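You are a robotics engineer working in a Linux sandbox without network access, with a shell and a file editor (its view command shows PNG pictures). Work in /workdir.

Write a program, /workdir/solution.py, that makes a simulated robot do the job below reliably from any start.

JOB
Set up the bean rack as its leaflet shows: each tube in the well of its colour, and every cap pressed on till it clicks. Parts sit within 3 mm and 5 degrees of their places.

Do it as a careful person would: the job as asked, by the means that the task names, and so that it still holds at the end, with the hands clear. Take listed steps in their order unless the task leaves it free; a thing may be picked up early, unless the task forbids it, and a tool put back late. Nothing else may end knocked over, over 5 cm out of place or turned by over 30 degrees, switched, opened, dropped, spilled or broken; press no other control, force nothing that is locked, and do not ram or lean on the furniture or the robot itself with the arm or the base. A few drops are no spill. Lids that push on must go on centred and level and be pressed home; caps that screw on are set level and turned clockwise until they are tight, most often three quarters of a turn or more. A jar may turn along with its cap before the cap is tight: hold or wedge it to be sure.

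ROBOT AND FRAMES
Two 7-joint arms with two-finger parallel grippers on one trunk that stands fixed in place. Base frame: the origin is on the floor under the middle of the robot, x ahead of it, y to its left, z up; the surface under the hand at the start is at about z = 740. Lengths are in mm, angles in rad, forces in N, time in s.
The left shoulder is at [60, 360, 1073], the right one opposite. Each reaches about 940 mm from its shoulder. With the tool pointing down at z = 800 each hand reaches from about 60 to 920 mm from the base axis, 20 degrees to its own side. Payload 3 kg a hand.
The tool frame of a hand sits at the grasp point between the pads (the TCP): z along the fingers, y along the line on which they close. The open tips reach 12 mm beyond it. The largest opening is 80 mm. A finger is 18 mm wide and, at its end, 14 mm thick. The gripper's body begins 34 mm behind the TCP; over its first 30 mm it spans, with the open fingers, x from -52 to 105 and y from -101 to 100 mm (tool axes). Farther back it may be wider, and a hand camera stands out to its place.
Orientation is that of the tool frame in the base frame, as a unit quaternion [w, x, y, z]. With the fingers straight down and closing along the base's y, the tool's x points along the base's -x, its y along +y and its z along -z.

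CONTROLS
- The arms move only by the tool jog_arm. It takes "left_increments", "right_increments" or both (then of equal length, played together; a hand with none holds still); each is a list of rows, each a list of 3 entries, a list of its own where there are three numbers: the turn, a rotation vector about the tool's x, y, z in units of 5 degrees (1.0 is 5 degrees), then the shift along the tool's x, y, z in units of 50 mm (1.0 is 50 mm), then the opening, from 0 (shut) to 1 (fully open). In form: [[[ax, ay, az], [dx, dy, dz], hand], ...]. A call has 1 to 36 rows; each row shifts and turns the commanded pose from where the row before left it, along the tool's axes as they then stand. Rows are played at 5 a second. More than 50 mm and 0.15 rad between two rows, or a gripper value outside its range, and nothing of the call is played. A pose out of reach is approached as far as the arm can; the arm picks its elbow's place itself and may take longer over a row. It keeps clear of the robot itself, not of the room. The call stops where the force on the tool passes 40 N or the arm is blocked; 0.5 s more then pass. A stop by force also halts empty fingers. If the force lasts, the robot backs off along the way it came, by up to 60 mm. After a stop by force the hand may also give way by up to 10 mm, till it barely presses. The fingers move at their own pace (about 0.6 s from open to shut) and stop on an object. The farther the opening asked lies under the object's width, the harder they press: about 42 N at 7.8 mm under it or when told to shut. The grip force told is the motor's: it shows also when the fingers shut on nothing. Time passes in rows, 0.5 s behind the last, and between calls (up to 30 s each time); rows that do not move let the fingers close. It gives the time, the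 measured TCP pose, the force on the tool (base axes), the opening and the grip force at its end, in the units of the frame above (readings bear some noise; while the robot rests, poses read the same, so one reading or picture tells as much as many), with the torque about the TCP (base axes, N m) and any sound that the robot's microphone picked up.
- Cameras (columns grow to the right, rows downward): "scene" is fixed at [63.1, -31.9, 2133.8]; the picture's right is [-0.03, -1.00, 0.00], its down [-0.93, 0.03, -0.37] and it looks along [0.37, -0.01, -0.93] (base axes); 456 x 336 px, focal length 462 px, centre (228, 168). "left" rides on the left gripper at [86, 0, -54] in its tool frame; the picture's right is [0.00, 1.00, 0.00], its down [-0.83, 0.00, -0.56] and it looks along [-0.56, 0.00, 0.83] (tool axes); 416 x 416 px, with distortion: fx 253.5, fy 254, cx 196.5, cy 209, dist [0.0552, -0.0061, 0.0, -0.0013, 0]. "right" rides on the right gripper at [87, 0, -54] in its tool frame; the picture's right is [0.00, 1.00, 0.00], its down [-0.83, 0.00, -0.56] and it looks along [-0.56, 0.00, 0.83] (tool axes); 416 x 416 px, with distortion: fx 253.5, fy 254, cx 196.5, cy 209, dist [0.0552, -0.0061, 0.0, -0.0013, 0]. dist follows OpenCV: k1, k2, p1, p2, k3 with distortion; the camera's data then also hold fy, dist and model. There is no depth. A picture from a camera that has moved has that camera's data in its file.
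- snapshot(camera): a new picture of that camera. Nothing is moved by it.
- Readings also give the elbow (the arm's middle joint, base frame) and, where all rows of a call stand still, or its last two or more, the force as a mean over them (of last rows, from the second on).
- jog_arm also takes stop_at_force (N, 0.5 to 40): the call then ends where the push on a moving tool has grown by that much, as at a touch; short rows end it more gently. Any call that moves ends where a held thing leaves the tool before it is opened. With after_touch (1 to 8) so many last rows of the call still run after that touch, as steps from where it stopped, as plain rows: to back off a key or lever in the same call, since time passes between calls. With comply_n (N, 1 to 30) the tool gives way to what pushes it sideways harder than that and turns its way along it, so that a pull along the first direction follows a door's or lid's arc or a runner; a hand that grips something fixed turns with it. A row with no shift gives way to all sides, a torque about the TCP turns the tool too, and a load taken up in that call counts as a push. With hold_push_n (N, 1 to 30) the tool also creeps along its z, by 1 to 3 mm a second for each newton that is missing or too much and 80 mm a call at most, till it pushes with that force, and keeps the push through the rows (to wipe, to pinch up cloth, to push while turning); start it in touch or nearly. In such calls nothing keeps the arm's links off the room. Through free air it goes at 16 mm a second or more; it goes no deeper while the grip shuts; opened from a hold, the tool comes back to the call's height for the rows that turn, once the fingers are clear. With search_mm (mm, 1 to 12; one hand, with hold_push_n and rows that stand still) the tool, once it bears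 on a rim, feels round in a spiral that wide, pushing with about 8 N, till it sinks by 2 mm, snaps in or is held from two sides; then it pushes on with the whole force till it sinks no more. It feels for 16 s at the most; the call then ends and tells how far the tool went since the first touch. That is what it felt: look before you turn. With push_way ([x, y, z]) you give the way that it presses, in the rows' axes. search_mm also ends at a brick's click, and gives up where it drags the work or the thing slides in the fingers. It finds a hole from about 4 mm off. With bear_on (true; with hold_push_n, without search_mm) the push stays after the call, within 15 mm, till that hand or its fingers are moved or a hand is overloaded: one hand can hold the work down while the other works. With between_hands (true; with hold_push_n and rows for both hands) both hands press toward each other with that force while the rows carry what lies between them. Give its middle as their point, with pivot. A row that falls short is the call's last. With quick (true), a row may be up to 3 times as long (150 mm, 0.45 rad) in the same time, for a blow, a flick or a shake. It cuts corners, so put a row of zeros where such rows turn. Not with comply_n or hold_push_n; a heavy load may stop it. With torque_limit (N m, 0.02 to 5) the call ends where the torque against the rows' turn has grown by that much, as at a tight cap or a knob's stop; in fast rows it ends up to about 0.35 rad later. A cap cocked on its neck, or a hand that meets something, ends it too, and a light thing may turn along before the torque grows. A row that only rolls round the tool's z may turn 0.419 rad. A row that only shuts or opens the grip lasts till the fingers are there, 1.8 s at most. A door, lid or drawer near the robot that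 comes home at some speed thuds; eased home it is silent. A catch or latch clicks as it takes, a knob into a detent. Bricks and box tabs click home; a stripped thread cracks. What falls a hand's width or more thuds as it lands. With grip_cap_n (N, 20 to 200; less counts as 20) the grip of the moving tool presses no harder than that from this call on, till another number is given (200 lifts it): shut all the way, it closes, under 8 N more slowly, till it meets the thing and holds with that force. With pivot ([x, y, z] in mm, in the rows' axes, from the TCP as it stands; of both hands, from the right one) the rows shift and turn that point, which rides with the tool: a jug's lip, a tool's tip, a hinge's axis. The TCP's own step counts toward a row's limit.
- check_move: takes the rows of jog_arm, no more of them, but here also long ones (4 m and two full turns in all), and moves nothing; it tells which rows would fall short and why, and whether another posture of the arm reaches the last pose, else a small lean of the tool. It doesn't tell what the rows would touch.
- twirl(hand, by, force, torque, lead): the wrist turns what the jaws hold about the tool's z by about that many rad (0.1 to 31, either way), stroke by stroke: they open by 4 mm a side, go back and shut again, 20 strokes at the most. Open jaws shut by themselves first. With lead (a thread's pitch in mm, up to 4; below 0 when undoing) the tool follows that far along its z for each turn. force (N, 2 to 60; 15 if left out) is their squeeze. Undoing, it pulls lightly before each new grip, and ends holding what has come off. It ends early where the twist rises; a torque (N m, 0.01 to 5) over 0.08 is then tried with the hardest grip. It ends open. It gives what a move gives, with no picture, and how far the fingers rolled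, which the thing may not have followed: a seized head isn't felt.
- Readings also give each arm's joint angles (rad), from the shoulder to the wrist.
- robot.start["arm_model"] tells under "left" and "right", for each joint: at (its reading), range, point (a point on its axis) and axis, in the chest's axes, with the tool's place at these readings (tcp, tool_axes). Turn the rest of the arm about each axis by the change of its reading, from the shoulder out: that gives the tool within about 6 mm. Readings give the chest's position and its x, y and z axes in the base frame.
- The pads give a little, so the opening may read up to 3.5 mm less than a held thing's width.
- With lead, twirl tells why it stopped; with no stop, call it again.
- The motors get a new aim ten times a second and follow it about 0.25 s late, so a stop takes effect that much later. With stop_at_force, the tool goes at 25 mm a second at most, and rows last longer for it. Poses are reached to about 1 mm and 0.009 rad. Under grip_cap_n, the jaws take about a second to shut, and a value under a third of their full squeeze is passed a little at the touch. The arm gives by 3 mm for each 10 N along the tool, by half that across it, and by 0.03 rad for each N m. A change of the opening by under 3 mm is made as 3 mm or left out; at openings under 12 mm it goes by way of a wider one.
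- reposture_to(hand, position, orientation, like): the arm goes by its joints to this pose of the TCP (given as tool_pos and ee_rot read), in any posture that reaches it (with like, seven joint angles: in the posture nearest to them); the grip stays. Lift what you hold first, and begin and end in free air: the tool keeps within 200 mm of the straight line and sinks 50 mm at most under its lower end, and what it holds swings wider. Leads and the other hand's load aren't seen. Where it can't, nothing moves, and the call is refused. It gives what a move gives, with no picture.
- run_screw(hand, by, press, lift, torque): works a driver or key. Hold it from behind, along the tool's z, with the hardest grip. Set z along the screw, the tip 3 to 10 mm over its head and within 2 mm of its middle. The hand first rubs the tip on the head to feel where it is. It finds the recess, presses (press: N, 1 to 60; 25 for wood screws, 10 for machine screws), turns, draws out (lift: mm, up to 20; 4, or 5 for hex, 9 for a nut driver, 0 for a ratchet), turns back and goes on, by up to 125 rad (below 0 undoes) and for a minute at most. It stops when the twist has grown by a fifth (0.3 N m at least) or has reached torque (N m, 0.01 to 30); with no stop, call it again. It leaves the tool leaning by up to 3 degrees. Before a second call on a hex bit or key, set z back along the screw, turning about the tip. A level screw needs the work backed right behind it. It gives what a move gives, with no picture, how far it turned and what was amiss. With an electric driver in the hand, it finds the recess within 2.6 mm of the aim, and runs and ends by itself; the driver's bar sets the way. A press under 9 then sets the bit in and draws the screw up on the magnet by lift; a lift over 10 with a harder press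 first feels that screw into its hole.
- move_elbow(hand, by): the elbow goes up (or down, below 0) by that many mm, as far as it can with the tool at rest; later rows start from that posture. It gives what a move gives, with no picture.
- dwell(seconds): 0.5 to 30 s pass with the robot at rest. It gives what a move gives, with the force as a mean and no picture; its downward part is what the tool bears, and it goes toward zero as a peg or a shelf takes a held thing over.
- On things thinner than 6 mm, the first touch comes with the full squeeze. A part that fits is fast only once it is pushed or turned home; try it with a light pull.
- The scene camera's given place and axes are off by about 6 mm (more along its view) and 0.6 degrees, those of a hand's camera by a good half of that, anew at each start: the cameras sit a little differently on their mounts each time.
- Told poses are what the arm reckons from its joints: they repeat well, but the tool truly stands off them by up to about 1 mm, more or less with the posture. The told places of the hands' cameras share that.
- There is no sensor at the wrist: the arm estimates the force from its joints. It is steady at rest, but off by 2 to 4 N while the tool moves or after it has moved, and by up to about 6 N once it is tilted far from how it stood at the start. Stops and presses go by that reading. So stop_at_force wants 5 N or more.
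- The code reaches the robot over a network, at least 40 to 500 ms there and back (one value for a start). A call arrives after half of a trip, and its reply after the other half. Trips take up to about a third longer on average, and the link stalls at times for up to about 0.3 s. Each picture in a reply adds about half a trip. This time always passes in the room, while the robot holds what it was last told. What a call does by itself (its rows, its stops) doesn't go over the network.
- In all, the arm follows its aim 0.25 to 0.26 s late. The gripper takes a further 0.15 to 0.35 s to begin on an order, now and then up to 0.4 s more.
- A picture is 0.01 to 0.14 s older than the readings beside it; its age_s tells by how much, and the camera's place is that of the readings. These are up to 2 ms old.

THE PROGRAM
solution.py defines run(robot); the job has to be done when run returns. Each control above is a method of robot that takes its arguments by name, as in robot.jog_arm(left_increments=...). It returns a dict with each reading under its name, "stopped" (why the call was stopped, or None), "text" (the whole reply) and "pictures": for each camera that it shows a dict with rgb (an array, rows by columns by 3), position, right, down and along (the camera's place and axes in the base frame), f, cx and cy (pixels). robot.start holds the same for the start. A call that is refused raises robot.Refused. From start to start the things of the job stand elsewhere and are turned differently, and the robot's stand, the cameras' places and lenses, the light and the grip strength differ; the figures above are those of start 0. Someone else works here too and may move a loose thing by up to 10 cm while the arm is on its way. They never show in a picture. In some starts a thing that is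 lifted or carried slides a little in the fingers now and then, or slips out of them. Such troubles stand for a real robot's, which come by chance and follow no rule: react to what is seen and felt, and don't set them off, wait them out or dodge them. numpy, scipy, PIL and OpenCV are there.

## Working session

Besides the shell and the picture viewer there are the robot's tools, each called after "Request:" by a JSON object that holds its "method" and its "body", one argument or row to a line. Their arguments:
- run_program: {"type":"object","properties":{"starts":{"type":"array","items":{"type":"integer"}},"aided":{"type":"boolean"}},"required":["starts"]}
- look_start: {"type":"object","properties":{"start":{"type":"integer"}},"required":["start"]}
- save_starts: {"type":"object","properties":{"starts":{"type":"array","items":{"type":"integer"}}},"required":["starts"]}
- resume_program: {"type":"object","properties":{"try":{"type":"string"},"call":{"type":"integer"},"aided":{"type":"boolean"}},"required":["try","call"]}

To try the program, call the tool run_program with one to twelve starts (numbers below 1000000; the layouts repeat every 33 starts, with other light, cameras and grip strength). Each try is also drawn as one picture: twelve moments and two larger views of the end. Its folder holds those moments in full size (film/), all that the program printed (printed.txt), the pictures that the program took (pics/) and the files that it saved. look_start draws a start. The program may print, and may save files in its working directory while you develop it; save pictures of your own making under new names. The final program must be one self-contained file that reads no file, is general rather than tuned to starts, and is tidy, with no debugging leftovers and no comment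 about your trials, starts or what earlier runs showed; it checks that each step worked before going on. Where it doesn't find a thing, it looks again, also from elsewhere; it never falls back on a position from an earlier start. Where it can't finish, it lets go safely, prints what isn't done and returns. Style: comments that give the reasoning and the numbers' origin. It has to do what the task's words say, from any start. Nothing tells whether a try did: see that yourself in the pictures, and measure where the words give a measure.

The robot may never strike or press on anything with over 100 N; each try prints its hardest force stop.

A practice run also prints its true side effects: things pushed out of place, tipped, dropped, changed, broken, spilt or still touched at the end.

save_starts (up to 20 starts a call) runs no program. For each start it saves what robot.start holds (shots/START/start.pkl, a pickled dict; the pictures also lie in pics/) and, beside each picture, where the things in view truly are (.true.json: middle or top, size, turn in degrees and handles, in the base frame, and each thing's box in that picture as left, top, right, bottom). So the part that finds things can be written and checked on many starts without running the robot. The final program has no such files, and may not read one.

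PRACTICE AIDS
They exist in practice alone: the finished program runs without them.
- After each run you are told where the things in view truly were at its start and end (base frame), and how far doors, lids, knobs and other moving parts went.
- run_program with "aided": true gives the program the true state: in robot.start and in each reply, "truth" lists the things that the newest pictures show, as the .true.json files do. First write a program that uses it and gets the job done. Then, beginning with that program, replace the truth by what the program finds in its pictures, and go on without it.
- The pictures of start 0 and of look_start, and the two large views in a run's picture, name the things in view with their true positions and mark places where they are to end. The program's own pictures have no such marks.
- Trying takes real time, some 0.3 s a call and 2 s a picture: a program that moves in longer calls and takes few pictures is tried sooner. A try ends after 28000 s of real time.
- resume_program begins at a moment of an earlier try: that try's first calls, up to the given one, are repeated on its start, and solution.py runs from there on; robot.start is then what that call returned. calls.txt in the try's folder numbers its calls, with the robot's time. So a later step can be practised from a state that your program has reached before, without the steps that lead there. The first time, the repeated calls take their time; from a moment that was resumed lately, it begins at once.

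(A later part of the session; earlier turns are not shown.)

View /workdir/m.png

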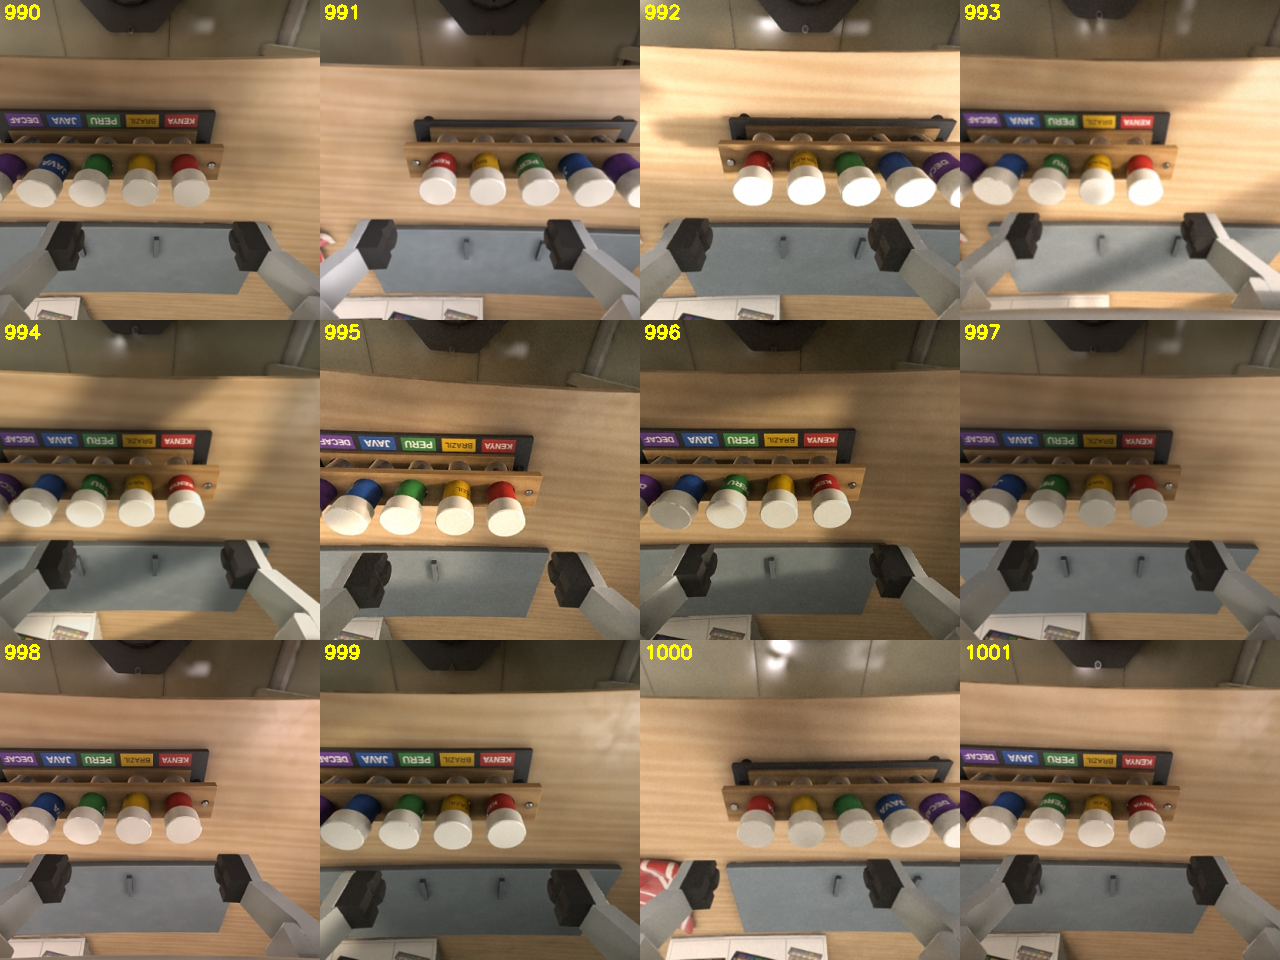

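Request:
{"method": "run_program", "body": {
  "starts": [1002,1003,1004,1005,1006,1007,1008,1009,1010,1011,1012,1013]
}}

```text
start 1002: the program ran to its end; ended at 614 s after 280 calls; force stops 1, the hardest at 40 N; side effects: none; picture: runs/028_start1002/film.png
truly, at the start (base frame, mm): bean rack base middle [799.0, 50.0, 788.0], turned -90.0 degrees; oak guide bar middle [665.0, 50.0, 770.0], turned -90.0 degrees; red bean tube middle [562.0, 165.0, 788.0], turned 116.0 degrees; yellow bean tube middle [668.0, 409.0, 755.0], turned 177.0 degrees; green bean tube middle [630.0, 364.0, 788.0], turned 129.0 degrees; blue bean tube middle [854.0, 270.0, 803.0], turned 50.0 degrees; purple bean tube middle [861.0, 403.0, 755.0], turned -5.0 degrees; tube cap middle [800.0, -161.0, 765.0], turned 57.0 degrees; tube cap middle [598.0, -8.0, 758.0], turned 159.0 degrees; tube cap middle [725.0, -116.0, 765.0], turned -176.0 degrees; tube cap middle [763.0, -287.0, 749.0], turned 150.0 degrees; tube cap middle [656.0, -256.0, 757.0], turned -64.0 degrees; rack parts board middle [740.0, 50.0, 752.0], turned -90.0 degrees
truly, at the end (base frame, mm): bean rack base middle [430.0, -76.0, 772.0], turned -90.0 degrees; oak guide bar middle [436.0, -76.0, 797.0], turned -90.0 degrees; red bean tube middle [436.0, 24.0, 800.0], turned 84.0 degrees; yellow bean tube middle [436.0, -26.0, 800.0], turned 26.0 degrees; green bean tube middle [435.0, -75.0, 800.0], turned 101.0 degrees; blue bean tube middle [436.0, -126.0, 800.0], turned -40.0 degrees; purple bean tube middle [435.0, -177.0, 800.0], turned 176.0 degrees; tube cap middle [436.0, 24.0, 842.0], turned 85.0 degrees; tube cap middle [436.0, -126.0, 842.0], turned 88.0 degrees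; tube cap middle [435.0, -75.0, 842.0], turned -161.0 degrees; tube cap middle [435.0, -177.0, 842.0], turned -150.0 degrees; tube cap middle [436.0, -26.0, 842.0], turned -51.0 degrees; red napkin middle [703.0, -429.0, 748.0], its own corners [[672.0, -302.0, 741.0], [741.0, -484.0, 754.0], [719.0, -382.0, 755.0], [830.0, -435.0, 749.0]], 36% lying open
The rack is set up, and all five caps have clicked.

start 1003: the program ran to its end; ended at 703 s after 299 calls; force stops 0; side effects: none; picture: runs/028_start1003/film.png
truly, at the start (base frame, mm): bean rack base middle [772.0, 20.0, 787.0], turned -6.0 degrees; oak guide bar middle [571.0, -47.0, 770.0], turned -90.0 degrees; red bean tube middle [567.0, 210.0, 804.0], turned -168.0 degrees; yellow bean tube middle [688.0, -79.0, 803.0], turned -44.0 degrees; green bean tube middle [473.0, 63.0, 788.0], turned 131.0 degrees; blue bean tube middle [831.0, 277.0, 755.0], turned 125.0 degrees; purple bean tube middle [678.0, 239.0, 803.0], turned -115.0 degrees; tube cap middle [525.0, -318.0, 765.0], turned -95.0 degrees; tube cap middle [736.0, -333.0, 765.0], turned 79.0 degrees; tube cap middle [503.0, -155.0, 758.0], turned -119.0 degrees; tube cap middle [711.0, -273.0, 765.0], turned -3.0 degrees; tube cap middle [581.0, -256.0, 765.0], turned 52.0 degrees; rack parts board middle [646.0, -48.0, 752.0], turned -90.0 degrees; red napkin middle [603.0, -529.0, 748.0], its own corners [[572.0, -402.0, 741.0], [641.0, -584.0, 754.0], [619.0, -482.0, 755.0], [730.0, -535.0, 749.0]], 36% lying open; bean rack leaflet middle [917.0, -353.0, 873.0], turned -90.0 degrees
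truly, at the end (base frame, mm): bean rack base middle [361.0, 29.0, 772.0], turned 90.0 degrees; oak guide bar middle [355.0, 30.0, 797.0], turned -90.0 degrees; red bean tube middle [355.0, -69.0, 800.0], turned 146.0 degrees; yellow bean tube middle [354.0, -19.0, 800.0], turned -31.0 degrees; green bean tube middle [355.0, 30.0, 800.0], turned 160.0 degrees; blue bean tube middle [356.0, 81.0, 799.0], turned -79.0 degrees; purple bean tube middle [356.0, 130.0, 800.0], turned -115.0 degrees; tube cap middle [356.0, 130.0, 842.0], turned -44.0 degrees; tube cap middle [355.0, -69.0, 842.0], turned 78.0 degrees; tube cap middle [354.0, -19.0, 842.0], turned -169.0 degrees; tube cap middle [356.0, 81.0, 842.0], turned 43.0 degrees; tube cap middle [355.0, 30.0, 842.0], turned 96.0 degrees
Trouble: the blue tube is not where it was
The rack is set up, and all five caps have clicked.

start 1004: the program ran to its end; ended at 779 s after 318 calls; force stops 0; side effects: none; picture: runs/028_start1004/film.png
truly, at the start (base frame, mm): bean rack base middle [749.0, 2.0, 788.0], turned -89.0 degrees; oak guide bar middle [615.0, 1.0, 770.0], turned -89.0 degrees; red bean tube middle [673.0, 213.0, 804.0], turned 73.0 degrees; yellow bean tube middle [888.0, 199.0, 755.0], turned -92.0 degrees; green bean tube middle [485.0, 176.0, 755.0], turned -92.0 degrees; blue bean tube middle [871.0, 277.0, 755.0], turned -91.0 degrees; purple bean tube middle [770.0, 210.0, 803.0], turned 12.0 degrees; tube cap middle [715.0, -272.0, 765.0], turned 69.0 degrees; tube cap middle [549.0, -99.0, 758.0], turned -138.0 degrees; tube cap middle [758.0, -179.0, 765.0], turned 61.0 degrees; tube cap middle [569.0, -275.0, 765.0], turned 115.0 degrees; tube cap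 middle [568.0, -183.0, 765.0], turned 44.0 degrees; rack parts board middle [690.0, 1.0, 752.0], turned -89.0 degrees
truly, at the end (base frame, mm): bean rack base middle [379.0, -3.0, 772.0], turned -89.0 degrees; oak guide bar middle [385.0, -2.0, 797.0], turned -89.0 degrees; red bean tube middle [383.0, 98.0, 800.0], turned 43.0 degrees; yellow bean tube middle [384.0, 49.0, 800.0], turned -153.0 degrees; green bean tube middle [385.0, -1.0, 800.0], turned -79.0 degrees; blue bean tube middle [387.0, -51.0, 800.0], turned -145.0 degrees; purple bean tube middle [387.0, -102.0, 800.0], turned -31.0 degrees; tube cap middle [384.0, 49.0, 842.0], turned 99.0 degrees; tube cap middle [383.0, 98.0, 842.0], turned 171.0 degrees; tube cap middle [385.0, -1.0, 842.0], turned 91.0 degrees; tube cap middle [387.0, -51.0, 842.0], turned 146.0 degrees; tube cap middle [387.0, -102.0, 842.0], turned 76.0 degrees
Trouble: the fingers missed the cap for the red tube
The rack is set up, and all five caps have clicked.

start 1005: the program ran to its end; ended at 726 s after 299 calls; force stops 0; side effects: none; picture: runs/028_start1005/film.png
truly, at the start (base frame, mm): bean rack base middle [758.0, 173.0, 788.0], turned -89.0 degrees; oak guide bar middle [565.0, 100.0, 770.0], turned -90.0 degrees; red bean tube middle [443.0, 169.0, 755.0], turned 91.0 degrees; yellow bean tube middle [726.0, 450.0, 755.0], turned 5.0 degrees; green bean tube middle [621.0, 253.0, 804.0], turned -6.0 degrees; blue bean tube middle [626.0, 125.0, 804.0], turned -152.0 degrees; purple bean tube middle [434.0, 105.0, 755.0], turned -91.0 degrees; tube cap middle [506.0, -189.0, 757.0], turned 89.0 degrees; tube cap middle [678.0, -125.0, 765.0], turned 3.0 degrees;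 tube cap middle [465.0, -33.0, 749.0], turned -78.0 degrees; tube cap middle [561.0, -170.0, 765.0], turned 31.0 degrees; tube cap middle [616.0, -83.0, 765.0], turned -101.0 degrees; bean rack leaflet middle [910.0, -170.0, 873.0], turned -90.0 degrees; rack parts board middle [640.0, 100.0, 752.0], turned -90.0 degrees; red napkin middle [603.0, -379.0, 748.0], its own corners [[572.0, -252.0, 741.0], [641.0, -434.0, 754.0], [619.0, -332.0, 755.0], [730.0, -385.0, 749.0]], 36% lying open
truly, at the end (base frame, mm): bean rack base middle [314.0, 1.0, 772.0], turned -90.0 degrees; oak guide bar middle [320.0, 1.0, 797.0], turned -90.0 degrees; red bean tube middle [320.0, 101.0, 800.0], turned 117.0 degrees; yellow bean tube middle [319.0, 51.0, 800.0], turned 169.0 degrees; green bean tube middle [320.0, 1.0, 800.0], turned -66.0 degrees; blue bean tube middle [319.0, -48.0, 800.0], turned 149.0 degrees; purple bean tube middle [319.0, -100.0, 800.0], turned -56.0 degrees; tube cap middle [319.0, 51.0, 842.0], turned 152.0 degrees; tube cap middle [320.0, 101.0, 842.0], turned 48.0 degrees; tube cap middle [319.0, -100.0, 842.0], turned 139.0 degrees; tube cap middle [319.0, -48.0, 842.0], turned 61.0 degrees; tube cap middle [320.0, 1.0, 842.0], turned -72.0 degrees; red napkin middle [603.0, -379.0, 748.0], its own corners [[572.0, -252.0, 741.0], [641.0, -434.0, 754.0], [619.0, -332.0, 755.0], [730.0, -385.0, 749.0]], 36% lying open
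The rack is set up, and all five caps have clicked.

start 1006: the program ran to its end; ended at 604 s after 299 calls; force stops 0; side effects: none; picture: runs/028_start1006/film.png
truly, at the start (base frame, mm): bean rack base middle [735.0, 0.0, 788.0], turned 93.0 degrees; oak guide bar middle [565.0, -50.0, 770.0], turned -90.0 degrees; red bean tube middle [541.0, 268.0, 788.0], turned 148.0 degrees; yellow bean tube middle [441.0, -32.0, 755.0], turned -92.0 degrees; green bean tube middle [477.0, 62.0, 788.0], turned 64.0 degrees; blue bean tube middle [629.0, 48.0, 804.0], turned -103.0 degrees; purple bean tube middle [832.0, 216.0, 755.0], turned -84.0 degrees; tube cap middle [497.0, -102.0, 758.0], turned -68.0 degrees; tube cap middle [517.0, -345.0, 758.0], turned 58.0 degrees; tube cap middle [623.0, -240.0, 765.0], turned 60.0 degrees; tube cap middle [711.0, -309.0, 765.0], turned 89.0 degrees; tube cap middle [527.0, -241.0, 765.0], turned -91.0 degrees; rack parts board middle [640.0, -50.0, 752.0], turned -90.0 degrees; red napkin middle [603.0, -529.0, 748.0], its own corners [[572.0, -402.0, 741.0], [641.0, -584.0, 754.0], [619.0, -482.0, 755.0], [730.0, -535.0, 749.0]], 36% lying open; bean rack leaflet middle [909.0, -275.0, 873.0], turned -92.0 degrees
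truly, at the end (base frame, mm): bean rack base middle [342.0, 0.0, 772.0], turned 90.0 degrees; oak guide bar middle [337.0, 1.0, 797.0], turned -90.0 degrees; red bean tube middle [336.0, -99.0, 799.0], turned 101.0 degrees; yellow bean tube middle [337.0, -49.0, 799.0], turned -169.0 degrees; green bean tube middle [336.0, 1.0, 800.0], turned 32.0 degrees; blue bean tube middle [337.0, 51.0, 799.0], turned -135.0 degrees; purple bean tube middle [337.0, 101.0, 800.0], turned 161.0 degrees; tube cap middle [336.0, -99.0, 842.0], turned -123.0 degrees; tube cap middle [337.0, 51.0, 842.0], turned 99.0 degrees; tube cap middle [337.0, -49.0, 842.0], turned 90.0 degrees; tube cap middle [336.0, 1.0, 842.0], turned 149.0 degrees; tube cap middle [337.0, 101.0, 842.0], turned -46.0 degrees
The rack is set up, and all five caps have clicked.

start 1007: the program ran to its end; ended at 818 s after 349 calls; force stops 0; side effects: none; picture: runs/028_start1007/film.png
truly, at the start (base frame, mm): bean rack base middle [791.0, -37.0, 788.0], turned 98.0 degrees; oak guide bar middle [615.0, -50.0, 770.0], turned -90.0 degrees; red bean tube middle [512.0, 91.0, 788.0], turned -147.0 degrees; yellow bean tube middle [498.0, -73.0, 755.0], turned 89.0 degrees; green bean tube middle [666.0, 255.0, 788.0], turned -26.0 degrees; blue bean tube middle [784.0, 305.0, 755.0], turned -1.0 degrees; purple bean tube middle [723.0, 214.0, 803.0], turned 0.0 degrees; tube cap middle [775.0, -240.0, 765.0], turned 90.0 degrees; tube cap middle [548.0, -146.0, 758.0], turned 81.0 degrees; tube cap middle [618.0, -238.0, 765.0], turned 44.0 degrees; tube cap middle [701.0, -229.0, 765.0], turned -39.0 degrees; tube cap middle [583.0, -308.0, 765.0], turned 129.0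 degrees; rack parts board middle [690.0, -50.0, 752.0], turned -90.0 degrees; red napkin middle [653.0, -529.0, 748.0], its own corners [[622.0, -402.0, 741.0], [691.0, -584.0, 754.0], [669.0, -482.0, 755.0], [780.0, -535.0, 749.0]], 36% lying open; bean rack leaflet middle [960.0, -320.0, 873.0], turned -90.0 degrees
truly, at the end (base frame, mm): bean rack base middle [375.0, 24.0, 772.0], turned 90.0 degrees; oak guide bar middle [370.0, 24.0, 797.0], turned -90.0 degrees; red bean tube middle [369.0, -77.0, 800.0], turned 168.0 degrees; yellow bean tube middle [370.0, -26.0, 800.0], turned 95.0 degrees; green bean tube middle [370.0, 24.0, 799.0], turned -41.0 degrees; blue bean tube middle [371.0, 75.0, 800.0], turned 123.0 degrees; purple bean tube middle [371.0, 123.0, 800.0], turned -32.0 degrees; tube cap middle [369.0, -77.0, 842.0], turned 135.0 degrees; tube cap middle [370.0, 24.0, 842.0], turned 154.0 degrees; tube cap middle [370.0, -26.0, 842.0], turned 74.0 degrees; tube cap middle [371.0, 75.0, 842.0], turned 5.0 degrees; tube cap middle [371.0, 123.0, 842.0], turned 174.0 degrees
Trouble: the base has left the fingers
Trouble: the yellow tube has left the fingers
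The rack is set up, and all five caps have clicked.

start 1008: the program ran to its end; ended at 532 s after 245 calls; force stops 0; side effects: none; picture: runs/028_start1008/film.png
truly, at the start (base frame, mm): bean rack base middle [733.0, 40.0, 788.0], turned -88.0 degrees; oak guide bar middle [565.0, 50.0, 770.0], turned -90.0 degrees; red bean tube middle [494.0, 320.0, 788.0], turned -117.0 degrees; yellow bean tube middle [736.0, 322.0, 803.0], turned -44.0 degrees; green bean tube middle [461.0, 260.0, 788.0], turned 54.0 degrees; blue bean tube middle [644.0, 161.0, 803.0], turned -119.0 degrees; purple bean tube middle [716.0, 266.0, 803.0], turned -134.0 degrees; tube cap middle [497.0, -217.0, 758.0], turned 19.0 degrees; tube cap middle [637.0, -226.0, 765.0], turned 167.0 degrees; tube cap middle [620.0, -104.0, 765.0], turned 179.0 degrees; tube cap middle [498.0, -51.0, 758.0], turned -93.0 degrees; tube cap middle [652.0, 103.0, 765.0], turned 77.0 degrees; rack parts board middle [640.0, 50.0, 752.0], turned -90.0 degrees; bean rack leaflet middle [910.0, -220.0, 873.0], turned -90.0 degrees; red napkin middle [603.0, -429.0, 748.0], its own corners [[572.0, -302.0, 741.0], [641.0, -484.0, 754.0], [619.0, -382.0, 755.0], [730.0, -435.0, 749.0]], 36% lying open
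truly, at the end (base frame, mm): bean rack base middle [330.0, 0.0, 772.0], turned -90.0 degrees; oak guide bar middle [335.0, 0.0, 797.0], turned -90.0 degrees; red bean tube middle [335.0, 101.0, 800.0], turned -119.0 degrees; yellow bean tube middle [334.0, 50.0, 799.0], turned -75.0 degrees; green bean tube middle [336.0, 0.0, 800.0], turned 12.0 degrees; blue bean tube middle [335.0, -49.0, 800.0], turned -164.0 degrees; purple bean tube middle [336.0, -100.0, 800.0], turned -180.0 degrees; tube cap middle [334.0, 50.0, 842.0], turned 90.0 degrees; tube cap middle [335.0, 101.0, 842.0], turned -149.0 degrees; tube cap middle [335.0, -49.0, 842.0], turned -167.0 degrees; tube cap middle [336.0, 0.0, 842.0], turned -137.0 degrees; tube cap middle [336.0, -100.0, 842.0], turned 47.0 degrees; red napkin middle [603.0, -429.0, 748.0], its own corners [[572.0, -302.0, 741.0], [641.0, -484.0, 754.0], [619.0, -382.0, 755.0], [730.0, -435.0, 749.0]], 36% lying open
The rack is set up, and all five caps have clicked.

start 1009: the program ran to its end; ended at 510 s after 256 calls; force stops 0; side effects: none; picture: runs/028_start1009/film.png
truly, at the start (base frame, mm): bean rack base middle [699.0, 100.0, 788.0], turned -90.0 degrees; oak guide bar middle [565.0, 100.0, 770.0], turned -90.0 degrees; red bean tube middle [524.0, 310.0, 804.0], turned -64.0 degrees; yellow bean tube middle [762.0, 371.0, 803.0], turned 176.0 degrees; green bean tube middle [589.0, 410.0, 788.0], turned 33.0 degrees; blue bean tube middle [655.0, 276.0, 803.0], turned 6.0 degrees; purple bean tube middle [840.0, 261.0, 755.0], turned 87.0 degrees; tube cap middle [498.0, -77.0, 758.0], turned 92.0 degrees; tube cap middle [455.0, -154.0, 749.0], turned 107.0 degrees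; tube cap middle [713.0, -101.0, 765.0], turned 28.0 degrees; tube cap middle [736.0, -189.0, 765.0], turned -77.0 degrees; tube cap middle [637.0, -80.0, 765.0], turned 152.0 degrees; rack parts board middle [640.0, 100.0, 752.0], turned -90.0 degrees; red napkin middle [603.0, -379.0, 748.0], its own corners [[572.0, -252.0, 741.0], [641.0, -434.0, 754.0], [619.0, -332.0, 755.0], [730.0, -385.0, 749.0]], 36% lying open; bean rack leaflet middle [895.0, -175.0, 873.0], turned -87.0 degrees
truly, at the end (base frame, mm): bean rack base middle [329.0, 1.0, 772.0], turned -90.0 degrees; oak guide bar middle [336.0, 1.0, 797.0], turned -90.0 degrees; red bean tube middle [335.0, 101.0, 800.0], turned -109.0 degrees; yellow bean tube middle [335.0, 52.0, 800.0], turned 85.0 degrees; green bean tube middle [335.0, 1.0, 800.0], turned 2.0 degrees; blue bean tube middle [336.0, -48.0, 800.0], turned -39.0 degrees; purple bean tube middle [336.0, -99.0, 800.0], turned -41.0 degrees; tube cap middle [335.0, 101.0, 842.0], turned 31.0 degrees; tube cap middle [336.0, -99.0, 842.0], turned -2.0 degrees; tube cap middle [335.0, 1.0, 842.0], turned 74.0 degrees; tube cap middle [335.0, 52.0, 842.0], turned -2.0 degrees; tube cap middle [336.0, -48.0, 842.0], turned 167.0 degrees; red napkin middle [603.0, -379.0, 748.0], its own corners [[572.0, -252.0, 741.0], [641.0, -434.0, 754.0], [619.0, -332.0, 755.0], [730.0, -385.0, 749.0]], 36% lying open
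The rack is set up, and all five caps have clicked.

start 1010: the program ran to its end; ended at 833 s after 338 calls; force stops 0; side effects: none; picture: runs/028_start1010/film.png
truly, at the start (base frame, mm): bean rack base middle [718.0, 50.0, 788.0], turned -86.0 degrees; oak guide bar middle [565.0, 0.0, 770.0], turned -90.0 degrees; red bean tube middle [521.0, 350.0, 755.0], turned 1.0 degrees; yellow bean tube middle [752.0, 224.0, 803.0], turned 83.0 degrees; green bean tube middle [430.0, 171.0, 755.0], turned -87.0 degrees; blue bean tube middle [836.0, 285.0, 755.0], turned -89.0 degrees; purple bean tube middle [673.0, 353.0, 755.0], turned 178.0 degrees; tube cap middle [690.0, -262.0, 765.0], turned -93.0 degrees; tube cap middle [629.0, -179.0, 765.0], turned -162.0 degrees; tube cap middle [578.0, -348.0, 750.0], turned -143.0 degrees; tube cap middle [621.0, -43.0, 765.0], turned -91.0 degrees; tube cap middle [458.0, -269.0, 749.0], turned 92.0 degrees; rack parts board middle [640.0, 0.0, 752.0], turned -90.0 degrees
truly, at the end (base frame, mm): bean rack base middle [328.0, 2.0, 772.0], turned -90.0 degrees; oak guide bar middle [334.0, 2.0, 797.0], turned -89.0 degrees; red bean tube middle [333.0, 102.0, 800.0], turned -175.0 degrees; yellow bean tube middle [333.0, 52.0, 800.0], turned 23.0 degrees; green bean tube middle [334.0, 2.0, 800.0], turned -33.0 degrees; blue bean tube middle [335.0, -48.0, 800.0], turned 122.0 degrees; purple bean tube middle [334.0, -98.0, 800.0], turned -33.0 degrees; tube cap middle [333.0, 102.0, 842.0], turned -47.0 degrees; tube cap middle [333.0, 52.0, 842.0], turned -115.0 degrees; tube cap middle [335.0, -48.0, 842.0], turned -169.0 degrees; tube cap middle [334.0, 2.0, 842.0], turned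 -76.0 degrees; tube cap middle [334.0, -98.0, 842.0], turned -20.0 degrees; red napkin middle [603.0, -479.0, 748.0], its own corners [[572.0, -352.0, 741.0], [641.0, -534.0, 754.0], [619.0, -432.0, 755.0], [730.0, -485.0, 749.0]], 36% lying open
Trouble: the cap for the purple tube has left the fingers
The rack is set up, and all five caps have clicked.

start 1011: the program ran to its end; ended at 729 s after 353 calls; force stops 0; side effects: none; picture: runs/028_start1011/film.png
truly, at the start (base frame, mm): bean rack base middle [722.0, 38.0, 788.0], turned 96.0 degrees; oak guide bar middle [564.0, 21.0, 770.0], turned -89.0 degrees; red bean tube middle [441.0, 186.0, 755.0], turned -92.0 degrees; yellow bean tube middle [753.0, 219.0, 803.0], turned -116.0 degrees; green bean tube middle [490.0, 72.0, 788.0], turned -119.0 degrees; blue bean tube middle [655.0, 282.0, 803.0], turned -180.0 degrees; purple bean tube middle [760.0, 274.0, 803.0], turned 70.0 degrees; tube cap middle [608.0, -217.0, 765.0], turned -17.0 degrees; tube cap middle [732.0, -280.0, 758.0], turned -155.0 degrees; tube cap middle [624.0, -111.0, 765.0], turned -167.0 degrees; tube cap middle [495.0, 20.0, 758.0], turned -82.0 degrees; tube cap middle [534.0, -202.0, 765.0], turned 148.0 degrees; rack parts board middle [639.0, 22.0, 752.0], turned -89.0 degrees
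truly, at the end (base frame, mm): bean rack base middle [339.0, 19.0, 772.0], turned 90.0 degrees; oak guide bar middle [334.0, 20.0, 797.0], turned -90.0 degrees; red bean tube middle [333.0, -81.0, 800.0], turned 20.0 degrees; yellow bean tube middle [334.0, -31.0, 800.0], turned -129.0 degrees; green bean tube middle [334.0, 19.0, 800.0], turned -164.0 degrees; blue bean tube middle [334.0, 70.0, 799.0], turned 150.0 degrees; purple bean tube middle [333.0, 120.0, 800.0], turned -18.0 degrees; tube cap middle [333.0, -81.0, 842.0], turned 12.0 degrees; tube cap middle [334.0, -31.0, 842.0], turned -170.0 degrees; tube cap middle [334.0, 70.0, 842.0], turned -137.0 degrees; tube cap middle [334.0, 19.0, 842.0], turned 11.0 degrees; tube cap middle [333.0, 120.0, 842.0], turned -166.0 degrees; red napkin middle [603.0, -479.0, 748.0], its own corners [[572.0, -352.0, 741.0], [641.0, -534.0, 754.0], [619.0, -432.0, 755.0], [730.0, -485.0, 749.0]], 36% lying open; bean rack leaflet middle [897.0, -330.0, 873.0], turned -92.0 degrees
Trouble: the fingers missed the cap for the green tube
Trouble: the cap for the purple tube has left the fingers
The rack is set up, and all five caps have clicked.

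start 1012: the program ran to its end; ended at 2454 s after 1003 calls; force stops 0; side effects: none; picture: runs/028_start1012/film.png
truly, at the start (base frame, mm): bean rack base middle [801.0, 89.0, 788.0], turned -89.0 degrees; oak guide bar middle [667.0, 87.0, 770.0], turned -89.0 degrees; red bean tube middle [547.0, 312.0, 755.0], turned 99.0 degrees; yellow bean tube middle [827.0, 358.0, 803.0], turned 94.0 degrees; green bean tube middle [722.0, 203.0, 804.0], turned -20.0 degrees; blue bean tube middle [735.0, 449.0, 755.0], turned -176.0 degrees; purple bean tube middle [746.0, 284.0, 803.0], turned -80.0 degrees; tube cap middle [713.0, -105.0, 765.0], turned 83.0 degrees; tube cap middle [755.0, -193.0, 765.0], turned 169.0 degrees; tube cap middle [835.0, -175.0, 765.0], turned -163.0 degrees; tube cap middle [631.0, -115.0, 765.0], turned -83.0 degrees; tube cap middle [720.0, 117.0, 765.0], turned 2.0 degrees; rack parts board middle [742.0, 88.0, 752.0], turned -89.0 degrees; red napkin middle [703.0, -379.0, 748.0], its own corners [[672.0, -252.0, 741.0], [741.0, -434.0, 754.0], [719.0, -332.0, 755.0], [830.0, -385.0, 749.0]], 36% lying open
truly, at the end (base frame, mm): bean rack base middle [435.0, -140.0, 772.0], turned -89.0 degrees; oak guide bar middle [441.0, -140.0, 797.0], turned -89.0 degrees; red bean tube middle [440.0, -41.0, 800.0], turned -123.0 degrees; yellow bean tube middle [441.0, -90.0, 800.0], turned 63.0 degrees; green bean tube middle [442.0, -140.0, 800.0], turned -82.0 degrees; blue bean tube middle [442.0, -191.0, 800.0], turned -78.0 degrees; purple bean tube middle [443.0, -240.0, 800.0], turned -161.0 degrees; tube cap middle [442.0, -140.0, 842.0], turned 99.0 degrees; tube cap middle [441.0, -90.0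, 842.0], turned -176.0 degrees; tube cap middle [440.0, -41.0, 842.0], turned -115.0 degrees; tube cap middle [476.0, -43.0, 758.0], turned 89.0 degrees; tube cap middle [720.0, 117.0, 765.0], turned 2.0 degrees; red napkin middle [703.0, -379.0, 748.0], its own corners [[672.0, -252.0, 741.0], [741.0, -434.0, 754.0], [719.0, -332.0, 755.0], [830.0, -385.0, 749.0]], 36% lying open
Trouble: the purple tube has left the fingers
Trouble: the cap for the green tube has left the fingers
Trouble: the cap for the blue tube is not where it was
Trouble: the cap for the blue tube was not found
Trouble: the cap for the blue tube was not found
Trouble: the cap for the blue tube was not found
Trouble: the cap for the purple tube was not found
Trouble: the cap for the purple tube was not found
Trouble: the cap for the purple tube was not found
Trouble: the cap for the blue tube was not found
Trouble: the cap for the blue tube is not where it was
Trouble: the cap for the purple tube was not found
Trouble: the cap for the purple tube was not found
Not done: cap for the blue tube, cap for the purple tube

start 1013: the program ran to its end; ended at 499 s after 243 calls; force stops 0; side effects: none; picture: runs/028_start1013/film.png
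truly, at the start (base frame, mm): bean rack base middle [688.0, 14.0, 788.0], turned -91.0 degrees; oak guide bar middle [554.0, 17.0, 770.0], turned -91.0 degrees; red bean tube middle [483.0, 151.0, 788.0], turned 74.0 degrees; yellow bean tube middle [750.0, 214.0, 803.0], turned -162.0 degrees; green bean tube middle [537.0, 229.0, 804.0], turned 158.0 degrees; blue bean tube middle [755.0, 298.0, 803.0], turned 1.0 degrees; purple bean tube middle [699.0, 248.0, 803.0], turned -126.0 degrees; tube cap middle [710.0, -177.0, 765.0], turned 89.0 degrees; tube cap middle [672.0, -289.0, 757.0], turned -108.0 degrees; tube cap middle [657.0, -184.0, 765.0], turned 87.0 degrees; tube cap middle [535.0, -286.0, 757.0], turned -130.0 degrees; tube cap middle [572.0, -174.0, 765.0], turned -36.0 degrees; rack parts board middle [629.0, 15.0, 752.0], turned -91.0 degrees; red napkin middle [603.0, -479.0, 748.0], its own corners [[572.0, -352.0, 741.0], [641.0, -534.0, 754.0], [619.0, -432.0, 755.0], [730.0, -485.0, 749.0]], 36% lying open; bean rack leaflet middle [891.0, -270.0, 873.0], turned -93.0 degrees
truly, at the end (base frame, mm): bean rack base middle [317.0, -2.0, 772.0], turned -91.0 degrees; oak guide bar middle [323.0, -2.0, 797.0], turned -91.0 degrees; red bean tube middle [325.0, 98.0, 800.0], turned 10.0 degrees; yellow bean tube middle [323.0, 48.0, 800.0], turned -179.0 degrees; green bean tube middle [323.0, -3.0, 800.0], turned 111.0 degrees; blue bean tube middle [322.0, -52.0, 800.0], turned -105.0 degrees; purple bean tube middle [321.0, -102.0, 800.0], turned -173.0 degrees; tube cap middle [321.0, -102.0, 842.0], turned 132.0 degrees; tube cap middle [324.0, 48.0, 842.0], turned -90.0 degrees; tube cap middle [325.0, 98.0, 842.0], turned 145.0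 degrees; tube cap middle [323.0, -3.0, 842.0], turned -95.0 degrees; tube cap middle [322.0, -52.0, 842.0], turned -8.0 degrees; red napkin middle [603.0, -479.0, 748.0], its own corners [[572.0, -352.0, 741.0], [641.0, -534.0, 754.0], [619.0, -432.0, 755.0], [730.0, -485.0, 749.0]], 36% lying open; bean rack leaflet middle [891.0, -270.0, 873.0], turned -93.0 degrees
The rack is set up, and all five caps have clicked.
```

```bash
cd /workdir && ls runs/028_start1012/pics | wc -l; ls runs/028_start1012/pics | tail -4; cat runs/028_start1012/pics/$(ls runs/028_start1012/pics | grep json | tail -1); echo; sed -n 1,110p src/c_vision.py
```

```text
806
997_right.json
997_right.png
999_right.json
999_right.png
{"position": [659.2, -293.9, 1124.8], "right": [0.4975, 0.8675, -0.003], "down": [0.8197, -0.469, 0.329], "along": [0.284, -0.1661, -0.9443], "f": 253.5, "cx": 196.5, "cy": 209.0, "fy": 254.0, "dist": [0.0552, -0.0061, 0.0, -0.0013, 0], "model": "radial", "age_s": 0.023}

# ---------------------------------------------------------------- pictures

def ramp(value, low, high):
    return np.clip((value - low) / (high - low), 0, 1)


def corners(box):
    return np.array(list(itertools.product(*np.transpose(box))), float)


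class View:
    """One picture of a hand camera, with the maps that the searches read."""

    def __init__(self, picture, hand, tool, gap, mounts):
        self.hand, self.tool, self.mounts = hand, tool, mounts
        self.told = pose(picture["position"], axes(picture["along"], np.array(picture["right"])))
        self.focal = np.array([picture["f"], picture.get("fy", picture["f"])])
        self.centre = np.array([picture["cx"], picture["cy"]])
        self.dist = np.array(picture.get("dist", np.zeros(5)), float)
        self.rgb = picture["rgb"].astype(np.float32)
        smooth = cv2.GaussianBlur(self.rgb, (0, 0), 0.8)
        hue, saturation, _ = cv2.split(cv2.cvtColor((smooth + 3) / 258, cv2.COLOR_RGB2HSV))
        self.light = np.log(smooth.mean(2) + 8)
        self.red, self.blue = np.log(smooth[..., 0] + 8), np.log(smooth[..., 2] + 8)
        self.paint = {name: ramp(np.abs((hue - middle + 180) % 360 - 180), spread + 3, spread - 3)
                      * ramp(saturation, least - 0.07, least + 0.03)
                      for name, (middle, spread, least) in PAINT.items()}
        self.wood = ramp(np.abs(hue - 32), 22, 16) * ramp(saturation, 0.2, 0.3) * ramp(saturation, 0.75, 0.68)
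        self.free = np.zeros(self.light.shape, np.float32)
        self.free[2:-2, 2:-2] = 1
        for box in hand_boxes(gap)[:6]:
            # 2 mm of margin, but none on the pads' side, where a held thing shows
            self.hide(apply(tool, corners(box + [[-2, 0, -1], [2, 0, 0]])))

    @property
    def camera(self):
        return self.told @ self.mounts[self.hand]

    def hide(self, points):
        """Takes the picture of a convex body out of use."""
        pixels = self.project(points, limit=3)
        pixels = pixels[np.isfinite(pixels).all(1)]
        if len(pixels):
            cv2.fillConvexPoly(self.free, cv2.convexHull(np.round(pixels).astype(np.int32)), 0)

    def project(self, points, limit=1.4):
        """Pixels of the points; not a number behind the camera and far outside the picture."""
        local = apply(inverse(self.camera), points)
        xy = local[..., :2] / np.where(local[..., 2:] > 10, local[..., 2:], np.nan)
        x, y = xy[..., 0], xy[..., 1]
        k1, k2, p1, p2, k3 = self.dist
        r2 = x * x + y * y
        r2 = np.where(r2 < limit ** 2, np.minimum(r2, 2), np.nan)
        scale = 1 + r2 * (k1 + r2 * (k2 + r2 * k3))
        bent = np.stack([x * scale + 2 * p1 * x * y + p2 * (r2 + 2 * x * x),
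                         y * scale + 2 * p2 * x * y + p1 * (r2 + 2 * y * y)], -1)
        return bent * self.focal + self.centre

    def on_level(self, pixel, height):
        """Where the pixel's ray meets a level plane."""
        K = np.array([[self.focal[0], 0, self.centre[0]], [0, self.focal[1], self.centre[1]], [0, 0, 1]])
        ray = self.camera[:3, :3] @ np.r_[cv2.undistortPoints(np.float64([[pixel]]), K, self.dist).ravel(), 1]
        return self.camera[:3, 3] + ray * (height - self.camera[2, 3]) / min(ray[2], -1e-3)

    def scale(self, point):
        """Pixels per mm at the point."""
        return self.focal[0] / np.linalg.norm(point - self.camera[:3, 3], axis=-1)

    def read(self, image, points):
        """The image's values at the points, and whether each is in sight."""
        pixels = self.project(points)
        return sample(image, pixels), sample(self.free, pixels) > 0.99


def sample(image, pixels):
    """Bilinear values; 0 outside the image."""
    flat = np.nan_to_num(pixels.reshape(-1, 2), nan=-9).astype(np.float32)
    rows = np.concatenate([flat, np.zeros((1024 - len(flat) % 1024, 2), np.float32)]).reshape(-1, 1024, 2)
    values = cv2.remap(image, rows, None, cv2.INTER_LINEAR).reshape((-1,) + image.shape[2:])
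    return values[:len(flat)].reshape(pixels.shape[:-1] + image.shape[2:])


# ---------------------------------------------------------------- outlines, and fitting them to edges
# An outline gives, for a camera at `eye` in the thing's frame, pieces (points, tangents, outward ways, kind).
# The kind says what the edge looks like going outward: "fall" gets darker, a colour's name leaves that colour,
# "white" leaves a cap's white, "any" is any change.

def ring(radius, z=0.0, count=24, x=0.0):
    way = np.array([heading(a) for a in (np.arange(count) + 0.5) * 2 * np.pi / count])
    return way * radius + (x, 0, z), np.cross(Z, way), way


def hole(x, radius, count=20):
    points, tangents, way = ring(radius, 0, count, x)
    return points, tangents, -way, "fall"


def rectangle(middle, half, counts):
    points, tangents, ways = [], [], []
    for (along, across), count, sign in itertools.product(((0, 1), (1, 0)), [counts], (-1, 1)):
        for t in np.linspace(-0.85, 0.85, count[along]):
            tangents.append(np.eye(3)[along])
            ways.append(np.eye(3)[across] * sign)
            points.append(middle + tangents[-1] * t * half[along] + ways[-1] * half[across])
    return np.array(points), np.array(tangents), np.array(ways)


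def only(piece, keep, kind):
    """The piece with just the points to keep."""
```

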